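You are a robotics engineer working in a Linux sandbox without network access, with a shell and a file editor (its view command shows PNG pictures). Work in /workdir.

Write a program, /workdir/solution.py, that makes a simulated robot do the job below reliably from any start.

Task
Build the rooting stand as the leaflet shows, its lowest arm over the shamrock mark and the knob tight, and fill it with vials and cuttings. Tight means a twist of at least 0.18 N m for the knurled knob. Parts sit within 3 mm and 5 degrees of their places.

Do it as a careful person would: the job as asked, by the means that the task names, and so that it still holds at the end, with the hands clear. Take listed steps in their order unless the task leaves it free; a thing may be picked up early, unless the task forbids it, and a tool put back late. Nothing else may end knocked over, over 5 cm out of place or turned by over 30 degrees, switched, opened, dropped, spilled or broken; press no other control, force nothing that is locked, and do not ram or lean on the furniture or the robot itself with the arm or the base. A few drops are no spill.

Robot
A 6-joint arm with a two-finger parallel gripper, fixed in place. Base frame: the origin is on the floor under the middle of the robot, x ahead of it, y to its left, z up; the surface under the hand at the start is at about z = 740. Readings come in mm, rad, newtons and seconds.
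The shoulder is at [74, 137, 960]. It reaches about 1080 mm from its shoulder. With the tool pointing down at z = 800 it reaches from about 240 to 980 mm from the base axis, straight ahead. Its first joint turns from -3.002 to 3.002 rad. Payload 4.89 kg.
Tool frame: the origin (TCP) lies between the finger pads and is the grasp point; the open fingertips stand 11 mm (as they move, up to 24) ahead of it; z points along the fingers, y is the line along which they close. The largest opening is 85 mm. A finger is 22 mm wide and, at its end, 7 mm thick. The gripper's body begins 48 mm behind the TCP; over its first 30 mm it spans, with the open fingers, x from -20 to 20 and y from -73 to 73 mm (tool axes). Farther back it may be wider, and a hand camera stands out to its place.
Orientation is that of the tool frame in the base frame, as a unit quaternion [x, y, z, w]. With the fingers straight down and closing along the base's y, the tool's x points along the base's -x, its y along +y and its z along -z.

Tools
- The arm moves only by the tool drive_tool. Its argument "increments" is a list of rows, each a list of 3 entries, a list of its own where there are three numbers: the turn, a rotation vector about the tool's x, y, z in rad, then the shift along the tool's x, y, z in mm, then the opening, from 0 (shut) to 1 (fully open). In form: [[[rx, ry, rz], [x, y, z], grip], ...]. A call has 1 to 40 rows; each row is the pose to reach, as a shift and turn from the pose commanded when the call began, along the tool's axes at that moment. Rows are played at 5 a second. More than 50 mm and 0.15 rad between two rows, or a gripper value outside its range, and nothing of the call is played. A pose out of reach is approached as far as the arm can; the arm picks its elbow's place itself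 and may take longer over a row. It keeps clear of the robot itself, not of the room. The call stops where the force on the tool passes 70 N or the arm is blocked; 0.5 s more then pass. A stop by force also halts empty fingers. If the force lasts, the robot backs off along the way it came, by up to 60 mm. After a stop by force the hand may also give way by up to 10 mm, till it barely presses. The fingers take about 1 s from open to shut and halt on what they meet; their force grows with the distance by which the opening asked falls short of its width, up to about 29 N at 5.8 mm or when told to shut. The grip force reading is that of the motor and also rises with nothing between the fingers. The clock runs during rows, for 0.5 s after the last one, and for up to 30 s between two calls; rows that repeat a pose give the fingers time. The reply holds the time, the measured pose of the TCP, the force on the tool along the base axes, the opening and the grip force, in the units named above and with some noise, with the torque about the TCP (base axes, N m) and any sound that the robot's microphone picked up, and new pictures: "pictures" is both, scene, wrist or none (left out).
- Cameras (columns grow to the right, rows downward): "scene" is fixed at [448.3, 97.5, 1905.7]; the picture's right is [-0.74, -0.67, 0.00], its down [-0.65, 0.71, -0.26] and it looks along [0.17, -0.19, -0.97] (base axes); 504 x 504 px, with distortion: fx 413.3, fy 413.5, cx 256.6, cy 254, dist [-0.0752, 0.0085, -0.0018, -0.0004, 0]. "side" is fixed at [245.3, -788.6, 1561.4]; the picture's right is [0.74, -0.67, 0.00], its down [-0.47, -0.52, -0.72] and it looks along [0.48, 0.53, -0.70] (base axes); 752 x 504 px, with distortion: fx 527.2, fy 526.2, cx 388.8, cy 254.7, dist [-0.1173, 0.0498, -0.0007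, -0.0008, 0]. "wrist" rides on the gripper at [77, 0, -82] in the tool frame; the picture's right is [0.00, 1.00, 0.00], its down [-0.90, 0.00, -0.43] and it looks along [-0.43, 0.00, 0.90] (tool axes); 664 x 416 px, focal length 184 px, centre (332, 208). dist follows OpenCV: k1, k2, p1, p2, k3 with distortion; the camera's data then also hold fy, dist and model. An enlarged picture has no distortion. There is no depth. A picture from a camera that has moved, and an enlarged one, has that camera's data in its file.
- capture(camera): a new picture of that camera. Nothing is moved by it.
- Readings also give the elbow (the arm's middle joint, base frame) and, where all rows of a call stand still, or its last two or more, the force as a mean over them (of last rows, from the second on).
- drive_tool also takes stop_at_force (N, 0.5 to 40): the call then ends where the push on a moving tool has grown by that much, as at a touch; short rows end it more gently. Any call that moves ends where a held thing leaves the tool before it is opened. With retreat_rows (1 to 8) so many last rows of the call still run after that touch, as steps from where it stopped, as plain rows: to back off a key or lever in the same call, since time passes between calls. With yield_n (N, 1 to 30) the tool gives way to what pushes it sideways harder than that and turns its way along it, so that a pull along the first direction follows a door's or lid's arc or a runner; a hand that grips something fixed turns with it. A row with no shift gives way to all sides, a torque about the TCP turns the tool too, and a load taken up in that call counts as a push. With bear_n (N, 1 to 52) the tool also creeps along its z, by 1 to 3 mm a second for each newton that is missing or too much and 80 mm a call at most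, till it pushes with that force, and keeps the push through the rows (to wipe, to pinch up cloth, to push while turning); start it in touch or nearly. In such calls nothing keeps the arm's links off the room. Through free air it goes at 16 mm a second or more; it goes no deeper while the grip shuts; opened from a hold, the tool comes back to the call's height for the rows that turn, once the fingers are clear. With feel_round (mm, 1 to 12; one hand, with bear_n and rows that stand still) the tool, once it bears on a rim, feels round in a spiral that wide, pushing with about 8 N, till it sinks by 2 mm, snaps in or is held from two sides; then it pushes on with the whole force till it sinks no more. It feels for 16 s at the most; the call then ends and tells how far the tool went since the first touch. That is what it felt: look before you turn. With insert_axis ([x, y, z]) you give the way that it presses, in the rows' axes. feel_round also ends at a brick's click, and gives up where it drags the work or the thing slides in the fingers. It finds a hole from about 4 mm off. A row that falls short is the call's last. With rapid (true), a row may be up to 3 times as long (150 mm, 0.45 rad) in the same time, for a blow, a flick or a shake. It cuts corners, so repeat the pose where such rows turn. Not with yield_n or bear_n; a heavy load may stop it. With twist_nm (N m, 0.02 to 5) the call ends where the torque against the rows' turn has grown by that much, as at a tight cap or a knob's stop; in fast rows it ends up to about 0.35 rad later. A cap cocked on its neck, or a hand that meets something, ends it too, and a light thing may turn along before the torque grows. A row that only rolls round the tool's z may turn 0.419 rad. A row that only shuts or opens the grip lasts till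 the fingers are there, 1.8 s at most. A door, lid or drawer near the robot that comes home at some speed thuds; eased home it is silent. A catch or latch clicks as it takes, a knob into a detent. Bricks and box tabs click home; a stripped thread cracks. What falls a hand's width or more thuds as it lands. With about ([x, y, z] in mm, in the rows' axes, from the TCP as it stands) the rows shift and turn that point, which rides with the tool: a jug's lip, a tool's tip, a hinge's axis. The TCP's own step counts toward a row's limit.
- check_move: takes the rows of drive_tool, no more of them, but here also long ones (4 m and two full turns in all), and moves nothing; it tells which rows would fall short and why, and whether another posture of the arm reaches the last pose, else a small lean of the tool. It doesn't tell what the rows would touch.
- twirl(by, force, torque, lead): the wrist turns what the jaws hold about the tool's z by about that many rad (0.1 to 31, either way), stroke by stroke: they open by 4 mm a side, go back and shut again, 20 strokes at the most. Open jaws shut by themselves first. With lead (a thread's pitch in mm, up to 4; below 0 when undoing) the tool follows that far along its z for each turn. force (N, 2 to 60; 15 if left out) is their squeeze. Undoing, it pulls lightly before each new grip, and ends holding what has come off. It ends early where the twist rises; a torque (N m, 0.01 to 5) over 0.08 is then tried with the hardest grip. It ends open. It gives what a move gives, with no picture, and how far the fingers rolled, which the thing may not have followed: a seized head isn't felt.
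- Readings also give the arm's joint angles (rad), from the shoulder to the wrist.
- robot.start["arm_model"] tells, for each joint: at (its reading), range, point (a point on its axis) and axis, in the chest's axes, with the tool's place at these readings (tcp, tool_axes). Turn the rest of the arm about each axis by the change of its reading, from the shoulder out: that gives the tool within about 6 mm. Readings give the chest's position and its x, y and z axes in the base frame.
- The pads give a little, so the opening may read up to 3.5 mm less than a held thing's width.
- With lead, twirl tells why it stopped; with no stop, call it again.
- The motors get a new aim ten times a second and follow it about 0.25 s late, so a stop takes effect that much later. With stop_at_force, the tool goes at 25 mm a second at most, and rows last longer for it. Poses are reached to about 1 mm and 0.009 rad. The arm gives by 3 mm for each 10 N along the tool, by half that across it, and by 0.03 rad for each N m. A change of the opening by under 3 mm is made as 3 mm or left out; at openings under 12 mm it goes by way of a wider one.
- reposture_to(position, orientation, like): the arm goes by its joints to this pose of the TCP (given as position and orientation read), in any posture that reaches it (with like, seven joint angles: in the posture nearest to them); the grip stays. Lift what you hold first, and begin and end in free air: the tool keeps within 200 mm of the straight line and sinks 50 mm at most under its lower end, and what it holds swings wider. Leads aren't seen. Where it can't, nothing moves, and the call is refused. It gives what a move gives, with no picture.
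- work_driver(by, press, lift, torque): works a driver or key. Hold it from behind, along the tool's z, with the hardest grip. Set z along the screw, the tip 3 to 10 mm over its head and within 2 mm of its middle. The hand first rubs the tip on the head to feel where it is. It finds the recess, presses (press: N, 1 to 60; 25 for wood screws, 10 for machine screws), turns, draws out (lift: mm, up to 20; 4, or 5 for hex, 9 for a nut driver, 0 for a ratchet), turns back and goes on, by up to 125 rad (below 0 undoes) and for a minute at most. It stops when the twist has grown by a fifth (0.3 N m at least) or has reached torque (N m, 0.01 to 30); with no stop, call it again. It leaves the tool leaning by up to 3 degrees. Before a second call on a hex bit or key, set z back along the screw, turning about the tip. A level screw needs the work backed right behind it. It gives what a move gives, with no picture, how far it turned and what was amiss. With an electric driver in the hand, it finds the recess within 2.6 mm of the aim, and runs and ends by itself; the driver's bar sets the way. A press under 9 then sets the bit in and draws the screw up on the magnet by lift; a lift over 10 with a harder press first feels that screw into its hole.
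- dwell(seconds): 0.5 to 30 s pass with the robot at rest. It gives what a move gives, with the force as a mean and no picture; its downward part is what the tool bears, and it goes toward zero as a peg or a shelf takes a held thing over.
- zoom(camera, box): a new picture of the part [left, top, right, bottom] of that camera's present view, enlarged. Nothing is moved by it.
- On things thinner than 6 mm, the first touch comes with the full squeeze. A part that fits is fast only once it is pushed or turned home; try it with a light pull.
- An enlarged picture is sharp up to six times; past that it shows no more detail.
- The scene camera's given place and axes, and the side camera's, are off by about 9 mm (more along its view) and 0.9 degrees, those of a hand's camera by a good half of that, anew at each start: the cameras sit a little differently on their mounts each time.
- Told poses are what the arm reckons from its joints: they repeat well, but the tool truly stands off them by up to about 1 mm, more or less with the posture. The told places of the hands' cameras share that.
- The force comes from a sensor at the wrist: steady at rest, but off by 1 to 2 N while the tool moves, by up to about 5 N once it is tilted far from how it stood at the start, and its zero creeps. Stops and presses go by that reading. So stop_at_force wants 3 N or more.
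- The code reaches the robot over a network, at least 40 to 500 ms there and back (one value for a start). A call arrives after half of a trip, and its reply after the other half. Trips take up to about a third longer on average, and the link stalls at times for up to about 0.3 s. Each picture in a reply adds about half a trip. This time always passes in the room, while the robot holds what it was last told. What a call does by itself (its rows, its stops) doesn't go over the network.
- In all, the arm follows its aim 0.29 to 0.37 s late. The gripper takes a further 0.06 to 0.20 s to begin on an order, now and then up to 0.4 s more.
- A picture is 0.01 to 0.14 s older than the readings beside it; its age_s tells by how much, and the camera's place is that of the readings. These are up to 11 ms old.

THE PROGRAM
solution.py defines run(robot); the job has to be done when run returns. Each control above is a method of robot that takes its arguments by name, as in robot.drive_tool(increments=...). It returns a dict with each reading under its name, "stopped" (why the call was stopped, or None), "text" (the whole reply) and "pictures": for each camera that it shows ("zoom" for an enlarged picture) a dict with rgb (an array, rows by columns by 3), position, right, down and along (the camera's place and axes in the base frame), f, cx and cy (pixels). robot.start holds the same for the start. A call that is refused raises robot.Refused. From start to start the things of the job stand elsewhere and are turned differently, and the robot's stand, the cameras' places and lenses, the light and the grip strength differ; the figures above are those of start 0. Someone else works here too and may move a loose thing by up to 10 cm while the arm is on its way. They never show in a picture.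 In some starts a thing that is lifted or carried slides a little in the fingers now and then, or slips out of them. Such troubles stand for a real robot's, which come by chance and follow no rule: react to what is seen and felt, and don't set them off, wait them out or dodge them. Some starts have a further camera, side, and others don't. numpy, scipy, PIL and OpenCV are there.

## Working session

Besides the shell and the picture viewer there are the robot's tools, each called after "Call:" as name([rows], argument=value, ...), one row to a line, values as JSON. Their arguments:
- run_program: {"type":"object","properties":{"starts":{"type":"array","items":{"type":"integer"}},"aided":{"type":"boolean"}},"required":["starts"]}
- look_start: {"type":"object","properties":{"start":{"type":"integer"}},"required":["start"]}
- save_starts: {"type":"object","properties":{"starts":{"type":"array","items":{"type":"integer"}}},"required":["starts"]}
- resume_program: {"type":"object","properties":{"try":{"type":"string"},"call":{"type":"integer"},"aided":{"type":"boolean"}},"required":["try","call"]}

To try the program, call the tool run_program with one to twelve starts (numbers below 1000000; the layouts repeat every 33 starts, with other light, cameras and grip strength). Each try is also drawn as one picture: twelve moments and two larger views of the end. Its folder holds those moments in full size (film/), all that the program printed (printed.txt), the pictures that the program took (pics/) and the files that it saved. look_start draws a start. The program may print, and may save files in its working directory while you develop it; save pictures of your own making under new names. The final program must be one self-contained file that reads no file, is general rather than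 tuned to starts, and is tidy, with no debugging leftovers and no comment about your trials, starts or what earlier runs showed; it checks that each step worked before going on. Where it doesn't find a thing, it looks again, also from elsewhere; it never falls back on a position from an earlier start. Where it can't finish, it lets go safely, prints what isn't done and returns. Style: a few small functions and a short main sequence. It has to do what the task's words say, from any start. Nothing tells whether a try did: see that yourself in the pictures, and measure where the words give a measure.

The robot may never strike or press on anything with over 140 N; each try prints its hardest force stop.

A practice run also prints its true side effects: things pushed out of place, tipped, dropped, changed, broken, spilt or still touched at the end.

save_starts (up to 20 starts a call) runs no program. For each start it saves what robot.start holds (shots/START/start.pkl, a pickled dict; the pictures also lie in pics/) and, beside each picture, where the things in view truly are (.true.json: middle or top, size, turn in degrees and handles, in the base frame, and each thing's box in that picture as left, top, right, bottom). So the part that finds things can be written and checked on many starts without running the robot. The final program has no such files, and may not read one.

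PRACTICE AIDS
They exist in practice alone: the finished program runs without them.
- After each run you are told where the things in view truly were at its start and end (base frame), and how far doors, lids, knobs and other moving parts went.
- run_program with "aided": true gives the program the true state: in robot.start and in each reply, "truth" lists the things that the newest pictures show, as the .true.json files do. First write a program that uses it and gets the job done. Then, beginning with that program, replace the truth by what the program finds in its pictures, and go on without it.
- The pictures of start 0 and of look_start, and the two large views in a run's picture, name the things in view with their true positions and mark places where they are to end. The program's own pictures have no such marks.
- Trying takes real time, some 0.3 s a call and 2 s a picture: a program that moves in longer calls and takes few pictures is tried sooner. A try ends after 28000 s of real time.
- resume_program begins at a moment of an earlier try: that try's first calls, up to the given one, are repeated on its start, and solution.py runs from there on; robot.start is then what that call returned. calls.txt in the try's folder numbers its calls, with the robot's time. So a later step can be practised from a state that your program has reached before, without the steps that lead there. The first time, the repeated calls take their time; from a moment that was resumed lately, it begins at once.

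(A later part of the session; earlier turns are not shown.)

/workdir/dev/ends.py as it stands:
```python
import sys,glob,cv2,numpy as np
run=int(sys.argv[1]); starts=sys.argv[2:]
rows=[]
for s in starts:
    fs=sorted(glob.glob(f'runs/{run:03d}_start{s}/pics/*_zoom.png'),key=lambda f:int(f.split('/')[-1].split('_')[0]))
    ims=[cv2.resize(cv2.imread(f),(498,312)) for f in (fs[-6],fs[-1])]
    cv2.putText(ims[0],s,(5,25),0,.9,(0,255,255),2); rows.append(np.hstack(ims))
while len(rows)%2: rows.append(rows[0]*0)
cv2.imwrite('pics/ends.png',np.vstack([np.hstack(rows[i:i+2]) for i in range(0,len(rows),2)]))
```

View /workdir/pics/ends.png

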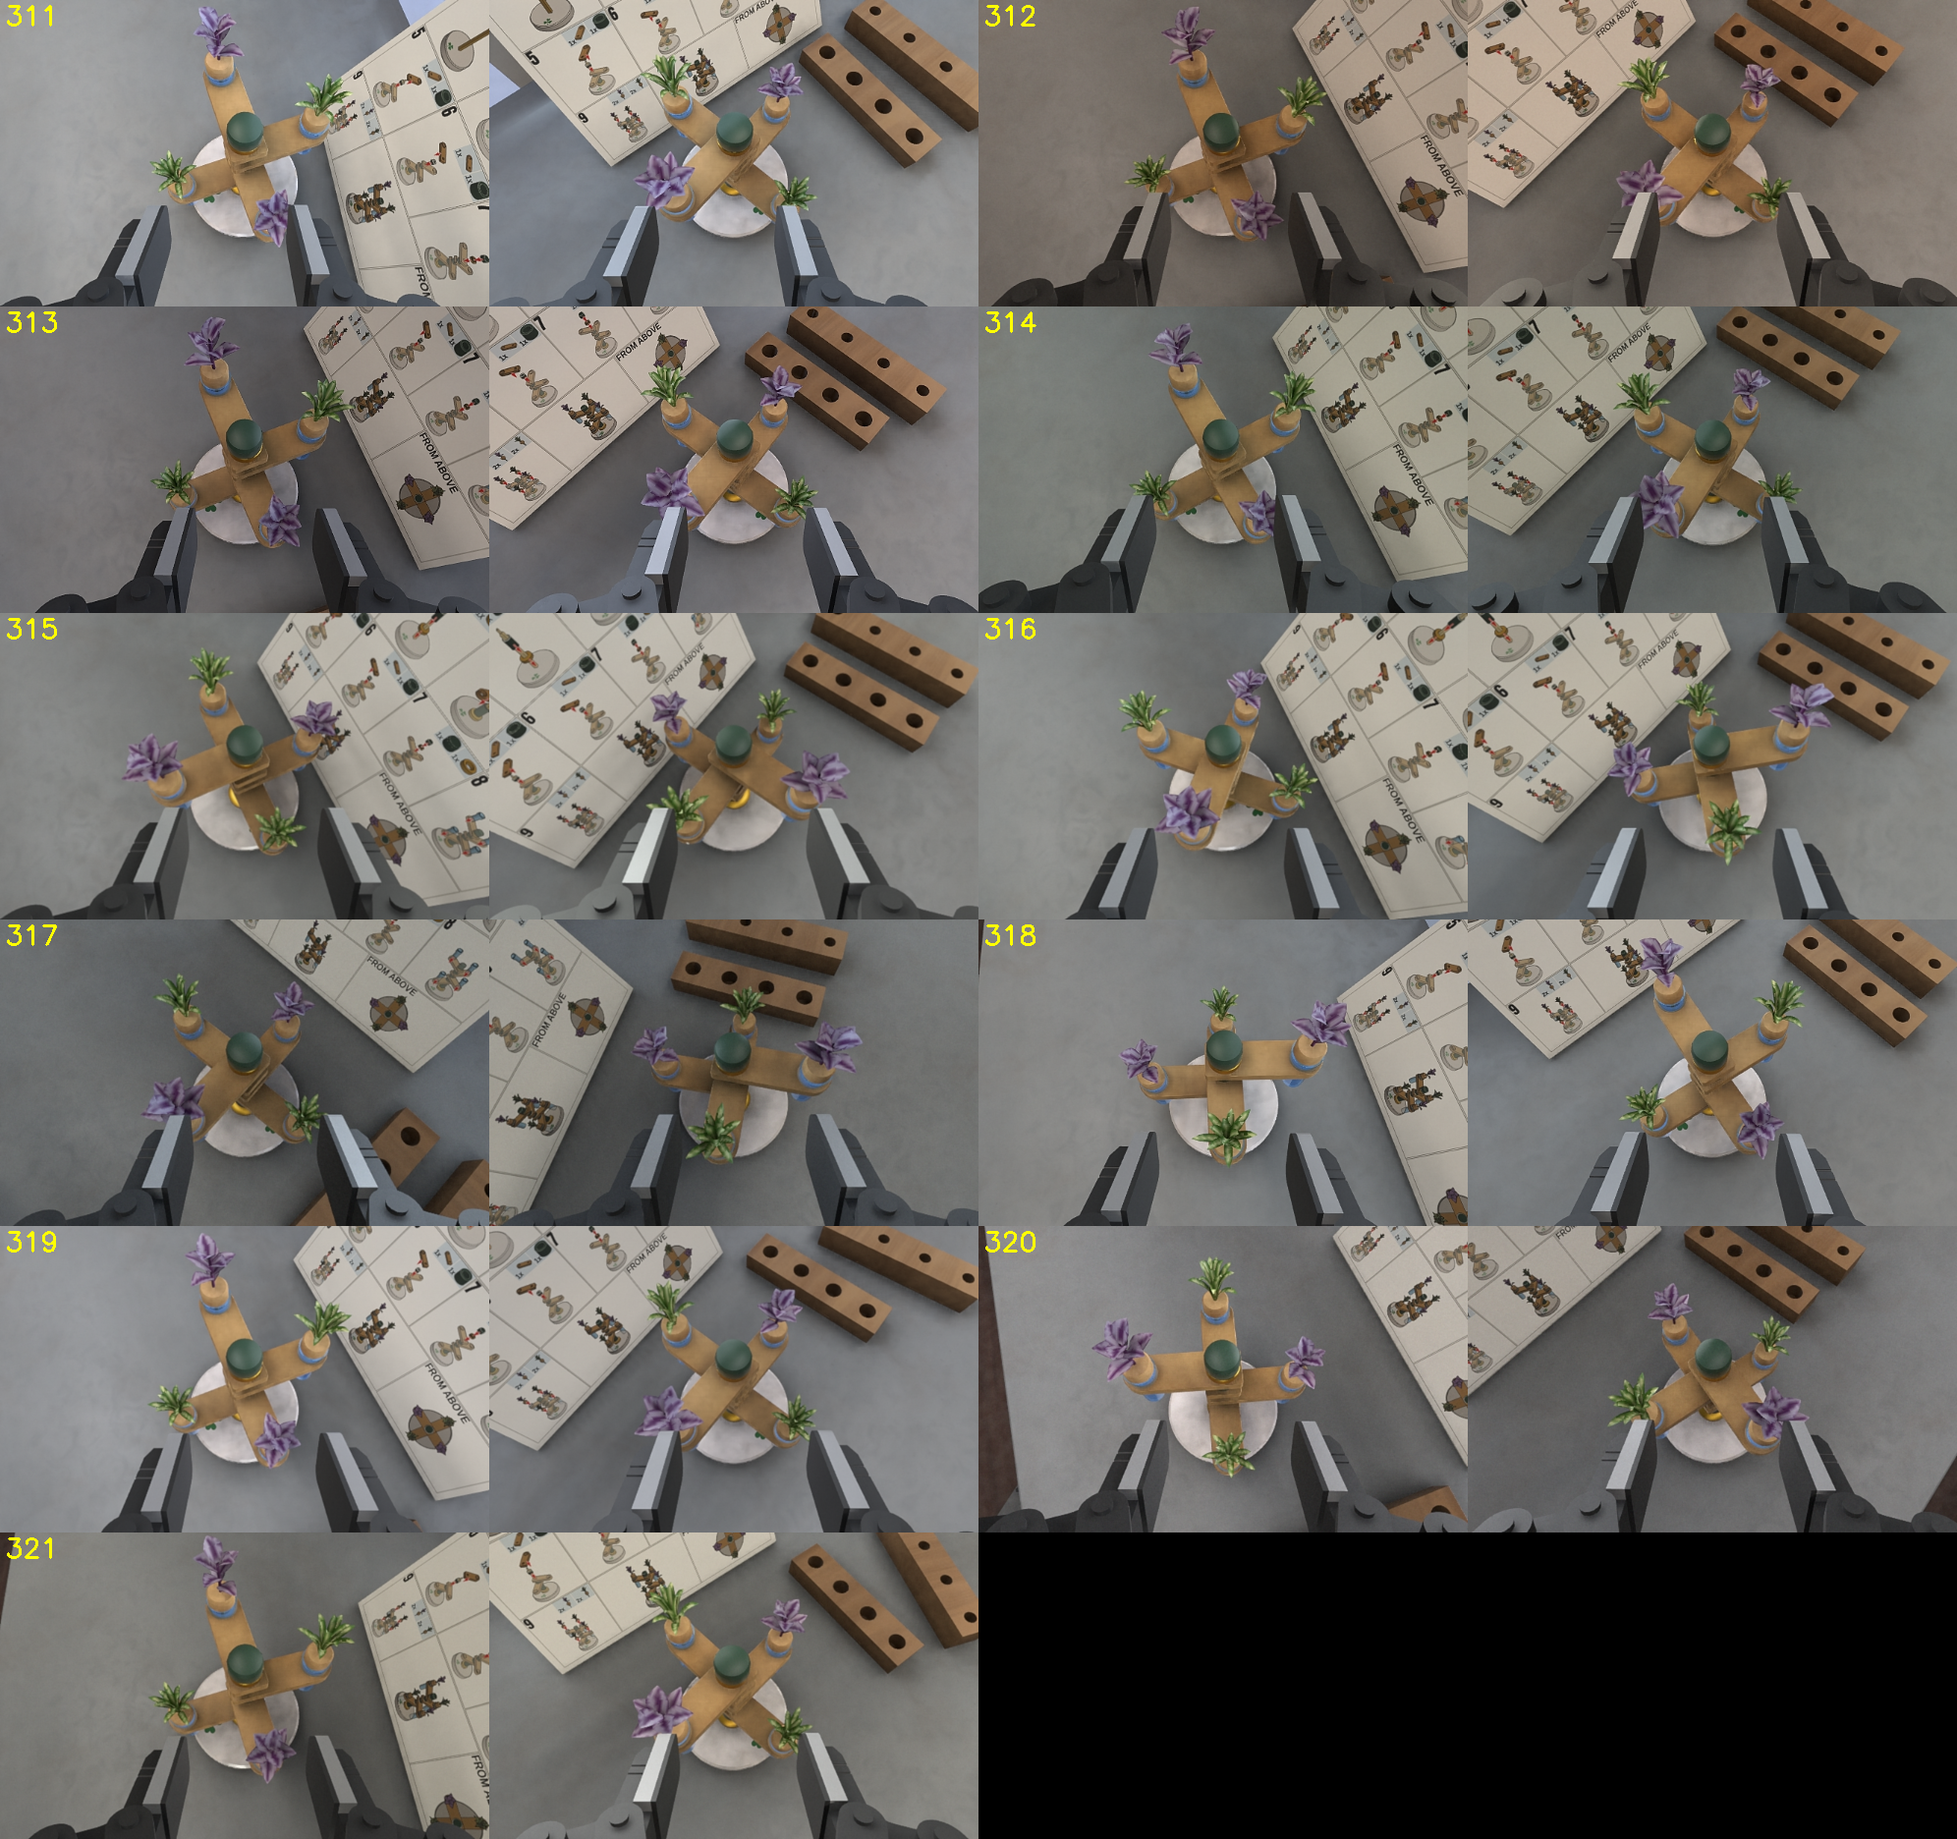

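Call:
run_program(starts=[322,323,324,325,326,327,328,330,331,332])

```text
start 322: the program ran to its end; ended at 1331 s after 605 calls; force stops 0; side effects: none; picture: runs/071_start322/film.png
truly, at the start (base frame, mm): marble foot middle [262.0, 448.0, 838.0], turned -2.0 degrees; foot collar middle [129.0, 530.0, 746.0], turned 112.0 degrees; long sleeve middle [196.0, 628.0, 760.0], turned -33.0 degrees; oak arm middle [-31.0, 722.0, 746.0], turned -48.0 degrees; spacer ring middle [35.0, 506.0, 748.0], turned -75.0 degrees; oak arm middle [176.0, 753.0, 746.0], turned 24.0 degrees; spacer ring middle [58.0, 844.0, 748.0], turned -99.0 degrees; oak arm middle [294.0, 692.0, 746.0], turned 17.0 degrees; spacer ring middle [389.0, 733.0, 748.0], turned -111.0 degrees; oak arm middle [277.0, 922.0, 746.0], turned 78.0 degrees; top washer middle [12.0, 923.0, 744.0], turned -72.0 degrees; blue vial middle [353.0, 263.0, 776.0], turned -88.0 degrees; spider plantlet middle [711.0, 527.0, 757.0], turned 180.0 degrees; blue vial middle [382.0, 626.0, 776.0], turned 64.0 degrees; purple cutting middle [343.0, 245.0, 757.0], turned 94.0 degrees; blue vial middle [629.0, 178.0, 776.0], turned -54.0 degrees
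truly, at the end (base frame, mm): marble foot middle [262.0, 448.0, 838.0], turned -1.0 degrees; foot collar middle [262.0, 448.0, 772.0], turned 89.0 degrees; long sleeve middle [262.0, 448.0, 798.0], turned -32.0 degrees; oak arm middle [263.0, 486.0, 880.0], turned 89.0 degrees; spacer ring middle [261.0, 448.0, 866.0], turned -85.0 degrees; oak arm middle [262.0, 410.0, 824.0], turned -91.0 degrees; spacer ring middle [262.0, 448.0, 838.0], turned -96.0 degrees; oak arm middle [299.0, 447.0, 852.0], turned -1.0 degrees; spacer ring middle [262.0, 448.0, 894.0], turned -97.0 degrees; oak arm middle [225.0, 449.0, 908.0], turned 179.0 degrees; top washer middle [262.0, 448.0, 918.0], turned -106.0 degrees; blue vial middle [187.0, 450.0, 890.0], turned -87.0 degrees; spider plantlet middle [266.0, 523.0, 914.0], turned -146.0 degrees; blue vial middle [337.0, 447.0, 834.0], turned 43.0 degrees; purple cutting middle [337.0, 444.0, 886.0], turned -72.0 degrees; blue vial middle [261.0, 373.0, 806.0], turned 159.0 degrees
The knob is tightened with 0.29 N m.
The stand is built and filled.

start 323: the program ran to its end; ended at 1320 s after 598 calls; force stops 0; side effects: none; picture: runs/071_start323/film.png
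truly, at the start (base frame, mm): marble foot middle [375.0, 578.0, 838.0], turned -129.0 degrees; foot collar middle [173.0, 777.0, 746.0], turned -34.0 degrees; long sleeve middle [77.0, 739.0, 760.0], turned -176.0 degrees; oak arm middle [-7.0, 588.0, 746.0], turned 47.0 degrees; spacer ring middle [253.0, 785.0, 748.0], turned -69.0 degrees; oak arm middle [-49.0, 667.0, 746.0], turned 14.0 degrees; spacer ring middle [-36.0, 973.0, 748.0], turned -78.0 degrees; oak arm middle [94.0, 890.0, 746.0], turned 156.0 degrees; spacer ring middle [84.0, 648.0, 748.0], turned 120.0 degrees; oak arm middle [-104.0, 820.0, 746.0], turned 19.0 degrees; top washer middle [190.0, 692.0, 744.0], turned -150.0 degrees; blue vial middle [391.0, 248.0, 776.0], turned 56.0 degrees; spider plantlet middle [494.0, 427.0, 774.0], turned 115.0 degrees; blue vial middle [336.0, 282.0, 776.0], turned 42.0 degrees; purple cutting middle [227.0, 253.0, 757.0], turned -49.0 degrees; blue vial middle [501.0, 164.0, 776.0], turned -27.0 degrees
truly, at the end (base frame, mm): marble foot middle [375.0, 578.0, 838.0], turned -129.0 degrees; foot collar middle [375.0, 578.0, 772.0], turned -71.0 degrees; long sleeve middle [376.0, 578.0, 798.0], turned -167.0 degrees; oak arm middle [346.0, 602.0, 824.0], turned 141.0 degrees; spacer ring middle [375.0, 579.0, 894.0], turned -75.0 degrees; oak arm middle [352.0, 549.0, 852.0], turned -129.0 degrees; spacer ring middle [376.0, 578.0, 838.0], turned -54.0 degrees; oak arm middle [399.0, 607.0, 908.0], turned 50.0 degrees; spacer ring middle [375.0, 578.0, 866.0], turned 88.0 degrees; oak arm middle [405.0, 555.0, 880.0], turned -39.0 degrees; top washer middle [376.0, 578.0, 918.0], turned -166.0 degrees; blue vial middle [434.0, 531.0, 862.0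], turned 0.0 degrees; spider plantlet middle [435.0, 528.0, 914.0], turned 137.0 degrees; blue vial middle [423.0, 637.0, 890.0], turned 37.0 degrees; purple cutting middle [425.0, 635.0, 942.0], turned -45.0 degrees; blue vial middle [318.0, 626.0, 806.0], turned -142.0 degrees
The knob is tightened with 0.27 N m.
The stand is built and filled.

start 324: the program ran to its end; ended at 1243 s after 557 calls; force stops 0; side effects: none; picture: runs/071_start324/film.png
truly, at the start (base frame, mm): marble foot middle [593.0, -100.0, 838.0], turned 117.0 degrees; foot collar middle [798.0, -168.0, 746.0], turned -106.0 degrees; long sleeve middle [733.0, -144.0, 760.0], turned -127.0 degrees; oak arm middle [378.0, 214.0, 746.0], turned 125.0 degrees; spacer ring middle [772.0, 146.0, 748.0], turned -64.0 degrees; oak arm middle [603.0, 144.0, 746.0], turned 6.0 degrees; spacer ring middle [747.0, 89.0, 748.0], turned -141.0 degrees; oak arm middle [974.0, 261.0, 746.0], turned 105.0 degrees; spacer ring middle [629.0, 256.0, 748.0], turned -49.0 degrees; oak arm middle [832.0, 308.0, 746.0], turned 97.0 degrees; top washer middle [581.0, 44.0, 744.0], turned 159.0 degrees; blue vial middle [747.0, -55.0, 776.0], turned -171.0 degrees; spider plantlet middle [766.0, -215.0, 754.0], turned -52.0 degrees; blue vial middle [815.0, -588.0, 776.0], turned -161.0 degrees; purple cutting middle [829.0, -429.0, 756.0], turned -118.0 degrees; blue vial middle [480.0, -283.0, 776.0], turned 150.0 degrees
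truly, at the end (base frame, mm): marble foot middle [593.0, -100.0, 838.0], turned 117.0 degrees; foot collar middle [593.0, -100.0, 772.0], turned -130.0 degrees; long sleeve middle [593.0, -100.0, 798.0], turned -112.0 degrees; oak arm middle [560.0, -117.0, 880.0], turned -154.0 degrees; spacer ring middle [593.0, -100.0, 838.0], turned -89.0 degrees; oak arm middle [627.0, -83.0, 824.0], turned 26.0 degrees; spacer ring middle [594.0, -99.0, 894.0], turned -144.0 degrees; oak arm middle [610.0, -133.0, 908.0], turned -64.0 degrees; spacer ring middle [593.0, -100.0, 866.0], turned -53.0 degrees; oak arm middle [576.0, -66.0, 852.0], turned 116.0 degrees; top washer middle [593.0, -99.0, 918.0], turned 147.0 degrees; blue vial middle [560.0, -32.0, 834.0], turned -122.0 degrees; spider plantlet middle [662.0, -69.0, 858.0], turned 151.0 degrees; blue vial middle [627.0, -166.0, 890.0], turned -172.0 degrees; purple cutting middle [563.0, -33.0, 886.0], turned -30.0 degrees; blue vial middle [661.0, -67.0, 806.0], turned 177.0 degrees
The knob is tightened with 0.26 N m.
The stand is built and filled.

start 325: the program ran to its end; ended at 1229 s after 555 calls; force stops 0; side effects: none; picture: runs/071_start325/film.png
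truly, at the start (base frame, mm): marble foot middle [385.0, 507.0, 838.0], turned -44.0 degrees; foot collar middle [555.0, 495.0, 746.0], turned 56.0 degrees; long sleeve middle [184.0, 655.0, 760.0], turned 171.0 degrees; oak arm middle [-33.0, 668.0, 746.0], turned 90.0 degrees; spacer ring middle [342.0, 765.0, 748.0], turned 70.0 degrees; oak arm middle [75.0, 531.0, 746.0], turned -64.0 degrees; spacer ring middle [440.0, 881.0, 748.0], turned -137.0 degrees; oak arm middle [122.0, 622.0, 746.0], turned 141.0 degrees; spacer ring middle [316.0, 835.0, 748.0], turned 39.0 degrees; oak arm middle [181.0, 902.0, 746.0], turned -173.0 degrees; top washer middle [332.0, 697.0, 744.0], turned 63.0 degrees; blue vial middle [263.0, 549.0, 776.0], turned -154.0 degrees; spider plantlet middle [350.0, 393.0, 759.0], turned 117.0 degrees; blue vial middle [458.0, 350.0, 776.0], turned 11.0 degrees; purple cutting middle [561.0, 127.0, 757.0], turned 136.0 degrees; blue vial middle [491.0, 572.0, 776.0], turned -61.0 degrees
truly, at the end (base frame, mm): marble foot middle [385.0, 507.0, 838.0], turned -44.0 degrees; foot collar middle [385.0, 506.0, 772.0], turned 53.0 degrees; long sleeve middle [386.0, 506.0, 798.0], turned 146.0 degrees; oak arm middle [413.0, 481.0, 852.0], turned -43.0 degrees; spacer ring middle [385.0, 506.0, 866.0], turned 61.0 degrees; oak arm middle [360.0, 479.0, 824.0], turned -134.0 degrees; spacer ring middle [385.0, 506.0, 894.0], turned -132.0 degrees; oak arm middle [411.0, 534.0, 880.0], turned 47.0 degrees; spacer ring middle [386.0, 507.0, 838.0], turned 22.0 degrees; oak arm middle [358.0, 532.0, 908.0], turned 136.0 degrees; top washer middle [385.0, 507.0, 918.0], turned 38.0 degrees; blue vial middle [437.0, 561.0, 862.0],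 turned 162.0 degrees; spider plantlet middle [440.0, 560.0, 914.0], turned 180.0 degrees; blue vial middle [334.0, 452.0, 806.0], turned -26.0 degrees; purple cutting middle [442.0, 453.0, 886.0], turned -67.0 degrees; blue vial middle [440.0, 455.0, 834.0], turned -67.0 degrees
The knob is tightened with 0.27 N m.
The stand is built and filled.

start 326: the program ran to its end; ended at 1488 s after 575 calls; force stops 0; side effects: none; picture: runs/071_start326/film.png
truly, at the start (base frame, mm): marble foot middle [344.0, 461.0, 838.0], turned 130.0 degrees; foot collar middle [310.0, 663.0, 746.0], turned -100.0 degrees; long sleeve middle [39.0, 722.0, 760.0], turned 178.0 degrees; oak arm middle [79.0, 945.0, 746.0], turned 71.0 degrees; spacer ring middle [113.0, 431.0, 748.0], turned -75.0 degrees; oak arm middle [-87.0, 696.0, 746.0], turned 88.0 degrees; spacer ring middle [303.0, 845.0, 748.0], turned 171.0 degrees; oak arm middle [211.0, 849.0, 746.0], turned -37.0 degrees; spacer ring middle [18.0, 668.0, 748.0], turned -65.0 degrees; oak arm middle [164.0, 703.0, 746.0], turned -89.0 degrees; top washer middle [117.0, 631.0, 744.0], turned 50.0 degrees; blue vial middle [667.0, 231.0, 776.0], turned -50.0 degrees; spider plantlet middle [672.0, 436.0, 756.0], turned -45.0 degrees; blue vial middle [464.0, 538.0, 776.0], turned 34.0 degrees; purple cutting middle [553.0, 164.0, 757.0], turned 82.0 degrees; blue vial middle [799.0, 430.0, 776.0], turned -17.0 degrees
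truly, at the end (base frame, mm): marble foot middle [344.0, 461.0, 838.0], turned 130.0 degrees; foot collar middle [344.0, 460.0, 772.0], turned -121.0 degrees; long sleeve middle [344.0, 461.0, 798.0], turned -165.0 degrees; oak arm middle [368.0, 432.0, 908.0], turned -51.0 degrees; spacer ring middle [343.0, 461.0, 838.0], turned -87.0 degrees; oak arm middle [320.0, 490.0, 852.0], turned 129.0 degrees; spacer ring middle [344.0, 461.0, 866.0], turned 155.0 degrees; oak arm middle [373.0, 485.0, 824.0], turned 39.0 degrees; spacer ring middle [344.0, 461.0, 894.0], turned -60.0 degrees; oak arm middle [315.0, 437.0, 880.0], turned -140.0 degrees; top washer middle [343.0, 461.0, 918.0], turned 26.0 degrees; blue vial middle [297.0, 519.0, 834.0], turned -76.0 degrees; spider plantlet middle [289.0, 414.0, 914.0], turned -133.0 degrees; blue vial middle [392.0, 403.0, 890.0], turned 21.0 degrees; purple cutting middle [294.0, 519.0, 886.0], turned -171.0 degrees; blue vial middle [401.0, 509.0, 806.0], turned 108.0 degrees
The knob is tightened with 0.33 N m.
The stand is built and filled.

start 327: the program ran to its end; ended at 1377 s after 591 calls; force stops 0; side effects: none; picture: runs/071_start327/film.png
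truly, at the start (base frame, mm): marble foot middle [606.0, 92.0, 838.0], turned -109.0 degrees; foot collar middle [705.0, 311.0, 746.0], turned -98.0 degrees; long sleeve middle [861.0, 167.0, 760.0], turned 147.0 degrees; oak arm middle [588.0, 264.0, 746.0], turned -3.0 degrees; spacer ring middle [719.0, 554.0, 748.0], turned -131.0 degrees; oak arm middle [714.0, 419.0, 746.0], turned -29.0 degrees; spacer ring middle [842.0, 267.0, 748.0], turned -16.0 degrees; oak arm middle [858.0, 389.0, 746.0], turned -76.0 degrees; spacer ring middle [753.0, 109.0, 748.0], turned -75.0 degrees; oak arm middle [967.0, 406.0, 746.0], turned 94.0 degrees; top washer middle [747.0, -61.0, 744.0], turned 39.0 degrees; blue vial middle [548.0, -175.0, 776.0], turned 172.0 degrees; spider plantlet middle [665.0, -96.0, 759.0], turned -1.0 degrees; blue vial middle [1081.0, -211.0, 776.0], turned -34.0 degrees; purple cutting middle [564.0, -266.0, 757.0], turned 75.0 degrees; blue vial middle [739.0, 51.0, 776.0], turned 134.0 degrees
truly, at the end (base frame, mm): marble foot middle [607.0, 92.0, 838.0], turned -107.0 degrees; foot collar middle [606.0, 91.0, 772.0], turned -121.0 degrees; long sleeve middle [606.0, 91.0, 798.0], turned 147.0 degrees; oak arm middle [596.0, 56.0, 852.0], turned -107.0 degrees; spacer ring middle [607.0, 92.0, 838.0], turned -169.0 degrees; oak arm middle [571.0, 103.0, 824.0], turned 163.0 degrees; spacer ring middle [606.0, 92.0, 866.0], turned -9.0 degrees; oak arm middle [642.0, 81.0, 880.0], turned -17.0 degrees; spacer ring middle [607.0, 92.0, 894.0], turned -83.0 degrees; oak arm middle [618.0, 128.0, 908.0], turned 72.0 degrees; top washer middle [606.0, 92.0, 918.0], turned 73.0 degrees; blue vial middle [585.0, 20.0, 834.0], turned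 163.0 degrees; spider plantlet middle [536.0, 111.0, 858.0], turned 116.0 degrees; blue vial middle [631.0, 163.0, 890.0], turned -61.0 degrees; purple cutting middle [585.0, 18.0, 886.0], turned -117.0 degrees; blue vial middle [679.0, 70.0, 862.0], turned 136.0 degrees
The knob is tightened with 0.28 N m.
The stand is built and filled.

start 328: the program ran to its end; ended at 1456 s after 573 calls; force stops 0; side effects: none; picture: runs/071_start328/film.png
truly, at the start (base frame, mm): marble foot middle [543.0, 545.0, 838.0], turned -124.0 degrees; foot collar middle [341.0, 712.0, 746.0], turned 34.0 degrees; long sleeve middle [379.0, 777.0, 760.0], turned 16.0 degrees; oak arm middle [224.0, 644.0, 746.0], turned -14.0 degrees; spacer ring middle [286.0, 382.0, 748.0], turned 78.0 degrees; oak arm middle [133.0, 507.0, 746.0], turned -60.0 degrees; spacer ring middle [68.0, 596.0, 748.0], turned -89.0 degrees; oak arm middle [184.0, 837.0, 746.0], turned -160.0 degrees; spacer ring middle [299.0, 795.0, 748.0], turned -30.0 degrees; oak arm middle [423.0, 901.0, 746.0], turned -8.0 degrees; top washer middle [417.0, 632.0, 744.0], turned -169.0 degrees; blue vial middle [586.0, 381.0, 776.0], turned -109.0 degrees; spider plantlet middle [893.0, 398.0, 753.0], turned -48.0 degrees; blue vial middle [376.0, 466.0, 776.0], turned 60.0 degrees; purple cutting middle [692.0, 148.0, 757.0], turned -100.0 degrees; blue vial middle [699.0, 97.0, 776.0], turned -109.0 degrees
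truly, at the end (base frame, mm): marble foot middle [543.0, 544.0, 838.0], turned -125.0 degrees; foot collar middle [543.0, 544.0, 772.0], turned 158.0 degrees; long sleeve middle [543.0, 545.0, 798.0], turned 72.0 degrees; oak arm middle [512.0, 566.0, 824.0], turned 145.0 degrees; spacer ring middle [542.0, 545.0, 894.0], turned 69.0 degrees; oak arm middle [573.0, 523.0, 880.0], turned -35.0 degrees; spacer ring middle [543.0, 545.0, 866.0], turned -98.0 degrees; oak arm middle [521.0, 513.0, 852.0], turned -125.0 degrees; spacer ring middle [543.0, 544.0, 838.0], turned -54.0 degrees; oak arm middle [565.0, 575.0, 908.0], turned 54.0 degrees; top washer middle [542.0, 544.0, 918.0], turned -107.0 degrees; blue vial middle [501.0, 483.0, 834.0], turned -77.0 degrees; spider plantlet middle [602.0, 503.0, 914.0], turned 14.0 degrees; blue vial middle [587.0, 605.0, 890.0], turned 108.0 degrees; purple cutting middle [589.0, 602.0, 942.0], turned -64.0 degrees; blue vial middle [604.0, 501.0, 862.0], turned -87.0 degrees
The knob is tightened with 0.31 N m.
The stand is built and filled.

start 330: the program ran to its end; ended at 1479 s after 632 calls; force stops 0; side effects: none; picture: runs/071_start330/film.png
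truly, at the start (base frame, mm): marble foot middle [727.0, -58.0, 838.0], turned -95.0 degrees; foot collar middle [753.0, 79.0, 746.0], turned -26.0 degrees; long sleeve middle [625.0, 235.0, 760.0], turned -159.0 degrees; oak arm middle [652.0, 378.0, 746.0], turned 49.0 degrees; spacer ring middle [653.0, -200.0, 748.0], turned -139.0 degrees; oak arm middle [651.0, 141.0, 746.0], turned 140.0 degrees; spacer ring middle [883.0, 138.0, 748.0], turned -52.0 degrees; oak arm middle [874.0, 286.0, 746.0], turned -114.0 degrees; spacer ring middle [808.0, 168.0, 748.0], turned 92.0 degrees; oak arm middle [838.0, 416.0, 746.0], turned 165.0 degrees; top washer middle [861.0, 16.0, 744.0], turned -156.0 degrees; blue vial middle [871.0, -42.0, 776.0], turned 21.0 degrees; spider plantlet middle [715.0, -609.0, 753.0], turned -135.0 degrees; blue vial middle [558.0, -4.0, 776.0], turned -165.0 degrees; purple cutting middle [552.0, -123.0, 754.0], turned 36.0 degrees; blue vial middle [840.0, -182.0, 776.0], turned -146.0 degrees
truly, at the end (base frame, mm): marble foot middle [727.0, -58.0, 838.0], turned -95.0 degrees; foot collar middle [727.0, -58.0, 772.0], turned 49.0 degrees; long sleeve middle [727.0, -58.0, 798.0], turned 153.0 degrees; oak arm middle [690.0, -55.0, 824.0], turned 175.0 degrees; spacer ring middle [727.0, -58.0, 866.0], turned -136.0 degrees; oak arm middle [724.0, -96.0, 852.0], turned -95.0 degrees; spacer ring middle [727.0, -58.0, 894.0], turned -46.0 degrees; oak arm middle [731.0, -21.0, 908.0], turned 85.0 degrees; spacer ring middle [727.0, -59.0, 838.0], turned 78.0 degrees; oak arm middle [764.0, -61.0, 880.0], turned -5.0 degrees; top washer middle [727.0, -58.0, 918.0], turned 169.0 degrees; blue vial middle [802.0, -64.0,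 862.0], turned -23.0 degrees; spider plantlet middle [801.0, -61.0, 914.0], turned -31.0 degrees; blue vial middle [653.0, -52.0, 806.0], turned 50.0 degrees; purple cutting middle [723.0, -131.0, 886.0], turned 20.0 degrees; blue vial middle [721.0, -133.0, 834.0], turned 174.0 degrees
The knob is tightened with 0.29 N m.
The stand is built and filled.

start 331: the program ran to its end; ended at 1415 s after 562 calls; force stops 0; side effects: none; picture: runs/071_start331/film.png
truly, at the start (base frame, mm): marble foot middle [199.0, 443.0, 838.0], turned 59.0 degrees; foot collar middle [-70.0, 802.0, 746.0], turned -43.0 degrees; long sleeve middle [270.0, 577.0, 760.0], turned -51.0 degrees; oak arm middle [106.0, 772.0, 746.0], turned 134.0 degrees; spacer ring middle [151.0, 678.0, 748.0], turned -129.0 degrees; oak arm middle [36.0, 490.0, 746.0], turned -149.0 degrees; spacer ring middle [283.0, 828.0, 748.0], turned 69.0 degrees; oak arm middle [150.0, 841.0, 746.0], turned -60.0 degrees; spacer ring middle [54.0, 625.0, 748.0], turned 68.0 degrees; oak arm middle [301.0, 964.0, 746.0], turned -161.0 degrees; top washer middle [224.0, 749.0, 744.0], turned -156.0 degrees; blue vial middle [542.0, 185.0, 776.0], turned -3.0 degrees; spider plantlet middle [338.0, 206.0, 754.0], turned 149.0 degrees; blue vial middle [715.0, 416.0, 776.0], turned -77.0 degrees; purple cutting middle [508.0, 477.0, 770.0], turned -124.0 degrees; blue vial middle [383.0, 619.0, 776.0], turned 111.0 degrees
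truly, at the end (base frame, mm): marble foot middle [199.0, 443.0, 838.0], turned 60.0 degrees; foot collar middle [199.0, 443.0, 772.0], turned 36.0 degrees; long sleeve middle [199.0, 444.0, 798.0], turned -60.0 degrees; oak arm middle [217.0, 476.0, 852.0], turned 60.0 degrees; spacer ring middle [199.0, 443.0, 866.0], turned -124.0 degrees; oak arm middle [166.0, 461.0, 880.0], turned 151.0 degrees; spacer ring middle [199.0, 443.0, 894.0], turned -6.0 degrees; oak arm middle [231.0, 425.0, 824.0], turned -30.0 degrees; spacer ring middle [198.0, 444.0, 838.0], turned -35.0 degrees; oak arm middle [180.0, 411.0, 908.0], turned -120.0 degrees; top washer middle [199.0, 443.0, 918.0], turned -164.0 degrees; blue vial middle [236.0, 508.0, 834.0], turned -26.0 degrees; spider plantlet middle [133.0, 478.0, 914.0], turned 115.0 degrees; blue vial middle [264.0, 406.0, 806.0], turned -25.0 degrees; purple cutting middle [234.0, 510.0, 886.0], turned 124.0 degrees; blue vial middle [162.0, 379.0, 890.0], turned 145.0 degrees
The knob is tightened with 0.27 N m.
The stand is built and filled.

start 332: the program ran to its end; ended at 1289 s after 559 calls; force stops 0; side effects: none; picture: runs/071_start332/film.png
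truly, at the start (base frame, mm): marble foot middle [428.0, 19.0, 838.0], turned 81.0 degrees; foot collar middle [459.0, 217.0, 746.0], turned 21.0 degrees; long sleeve middle [778.0, 168.0, 760.0], turned 93.0 degrees; oak arm middle [547.0, 422.0, 746.0], turned -91.0 degrees; spacer ring middle [694.0, 108.0, 748.0], turned 58.0 degrees; oak arm middle [612.0, 450.0, 746.0], turned -87.0 degrees; spacer ring middle [640.0, 193.0, 748.0], turned 4.0 degrees; oak arm middle [447.0, 370.0, 746.0], turned 113.0 degrees; spacer ring middle [808.0, 444.0, 748.0], turned -91.0 degrees; oak arm middle [723.0, 329.0, 746.0], turned 64.0 degrees; top washer middle [639.0, 143.0, 744.0], turned 178.0 degrees; blue vial middle [737.0, -439.0, 776.0], turned -9.0 degrees; spider plantlet middle [864.0, -446.0, 753.0], turned 113.0 degrees; blue vial middle [441.0, -397.0, 776.0], turned 66.0 degrees; purple cutting middle [533.0, 70.0, 753.0], turned 41.0 degrees; blue vial middle [734.0, -60.0, 776.0], turned 130.0 degrees
truly, at the end (base frame, mm): marble foot middle [428.0, 19.0, 838.0], turned 80.0 degrees; foot collar middle [428.0, 19.0, 772.0], turned 19.0 degrees; long sleeve middle [427.0, 19.0, 798.0], turned 117.0 degrees; oak arm middle [434.0, 56.0, 852.0], turned 80.0 degrees; spacer ring middle [427.0, 19.0, 838.0], turned 80.0 degrees; oak arm middle [464.0, 13.0, 824.0], turned -10.0 degrees; spacer ring middle [428.0, 19.0, 894.0], turned 8.0 degrees; oak arm middle [421.0, -18.0, 908.0], turned -100.0 degrees; spacer ring middle [427.0, 19.0, 866.0], turned -89.0 degrees; oak arm middle [391.0, 25.0, 880.0], turned 170.0 degrees; top washer middle [428.0, 19.0, 918.0], turned 169.0 degrees; blue vial middle [502.0, 6.0, 806.0], turned -37.0 degrees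; spider plantlet middle [354.0, 34.0, 914.0], turned -47.0 degrees; blue vial middle [441.0, 93.0, 834.0], turned 107.0 degrees; purple cutting middle [416.0, -52.0, 942.0], turned 64.0 degrees; blue vial middle [415.0, -55.0, 890.0], turned 164.0 degrees
The knob is tightened with 0.26 N m.
The stand is built and filled.
```

```bash
cd /workdir && cmp solution.py final_b.py && cmp solution.py runs/071_start332/solution.py && echo same && python3 dev/ends.py 71 322 323 324 325 326 327 328 330 331 332; echo "--- stops noted in the call logs"; cat runs/0{69,70,71}_start*/calls.txt | awk '{$1="";$2="";$3="";print}' | sed 's/[0-9.]\+/N/g' | sort | uniq -c | sort -rn | head -20; grep -n "slipped" solution.py; sed -n '/    def play/,/    def move/p' solution.py
```

```text
same
--- stops noted in the call logs
  12455    drive_tool
   5230    zoom
   1458    dwell
     99    twirl
788:                raise Setback("it slipped out")
    def play(self, poses, **options):
        """Drives through poses; returns why it was stopped, or None."""
        tolerance = 9
        for _ in range(20):
            moves = [unscrew(inv(self.pose) @ pose) for pose in poses[:40]]
            moves = moves[:1] + list(itertools.takewhile(lambda move: norm(move[3:]) < 2.5, moves[1:]))
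            idle, reply = self.force, self.drive(moves, **options)
            misses = np.array([unscrew(inv(pose) @ self.pose) for pose in poses[:len(moves)]])
            miss, alarm = misses[-1], "left the tool" in str(reply["stopped"])
            if self.load and self.load.kind not in CUTTINGS and self.width < self.opening + 2:
                self.unload()
                raise Setback("it slipped out")
            if self.load and alarm:
                self.measure_load()
                nearest = norm(misses * (1, 1, 1, 330, 330, 330), axis=1).argmin()
                poses = [*line(self.pose, poses[nearest], 30), *poses[nearest + 1:]]
            elif reply["stopped"]:
                return reply["stopped"]
            elif norm(miss[:3]) < 4 and norm(miss[3:]) < 0.03:
                poses = poses[len(moves):]
                if not len(poses):
                    return None
            elif norm(self.force - idle) > 8:
                self.drive([miss * min(1, 0.3 * norm(self.force - idle) / norm(miss[:3]), 0.1 / norm(miss[3:]))] * 2)
                break
            elif norm(miss[:3]) < tolerance:
                poses, tolerance = poses[len(moves) - 1:], 0
            else:
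                break
        return "fell short"

    def glide(self, path):
        if self.play([*path, path[-1], path[-1]]):
            raise Blocked("the way was blocked")

    def move(self, *poses, step=30):
```

View /workdir/pics/ends.png

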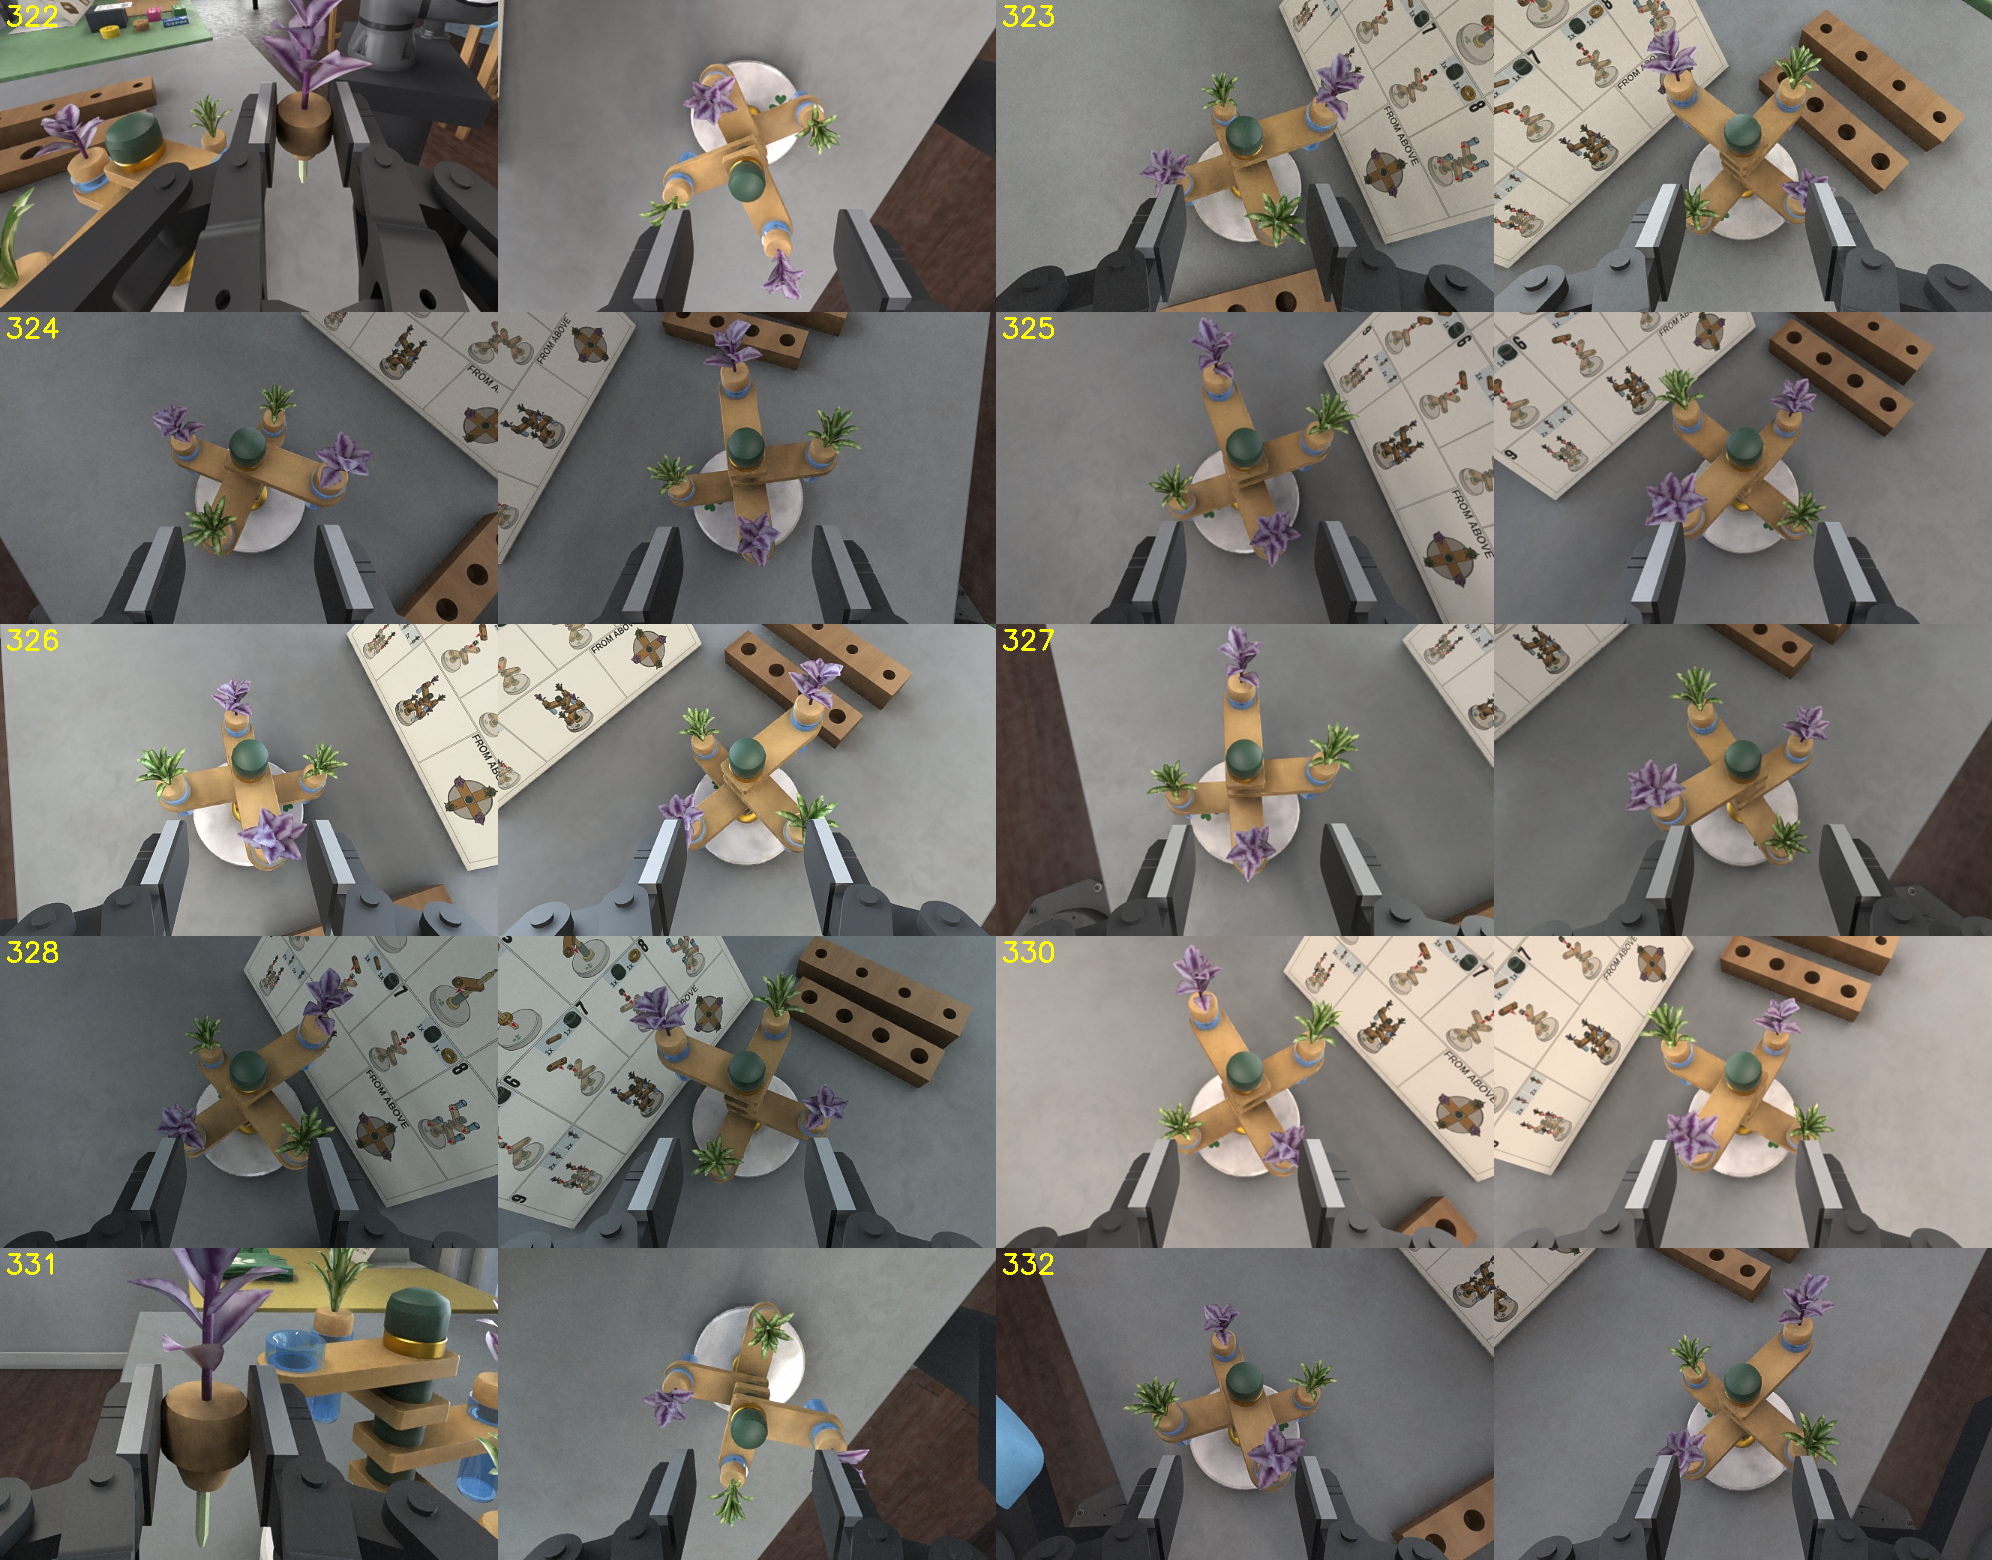

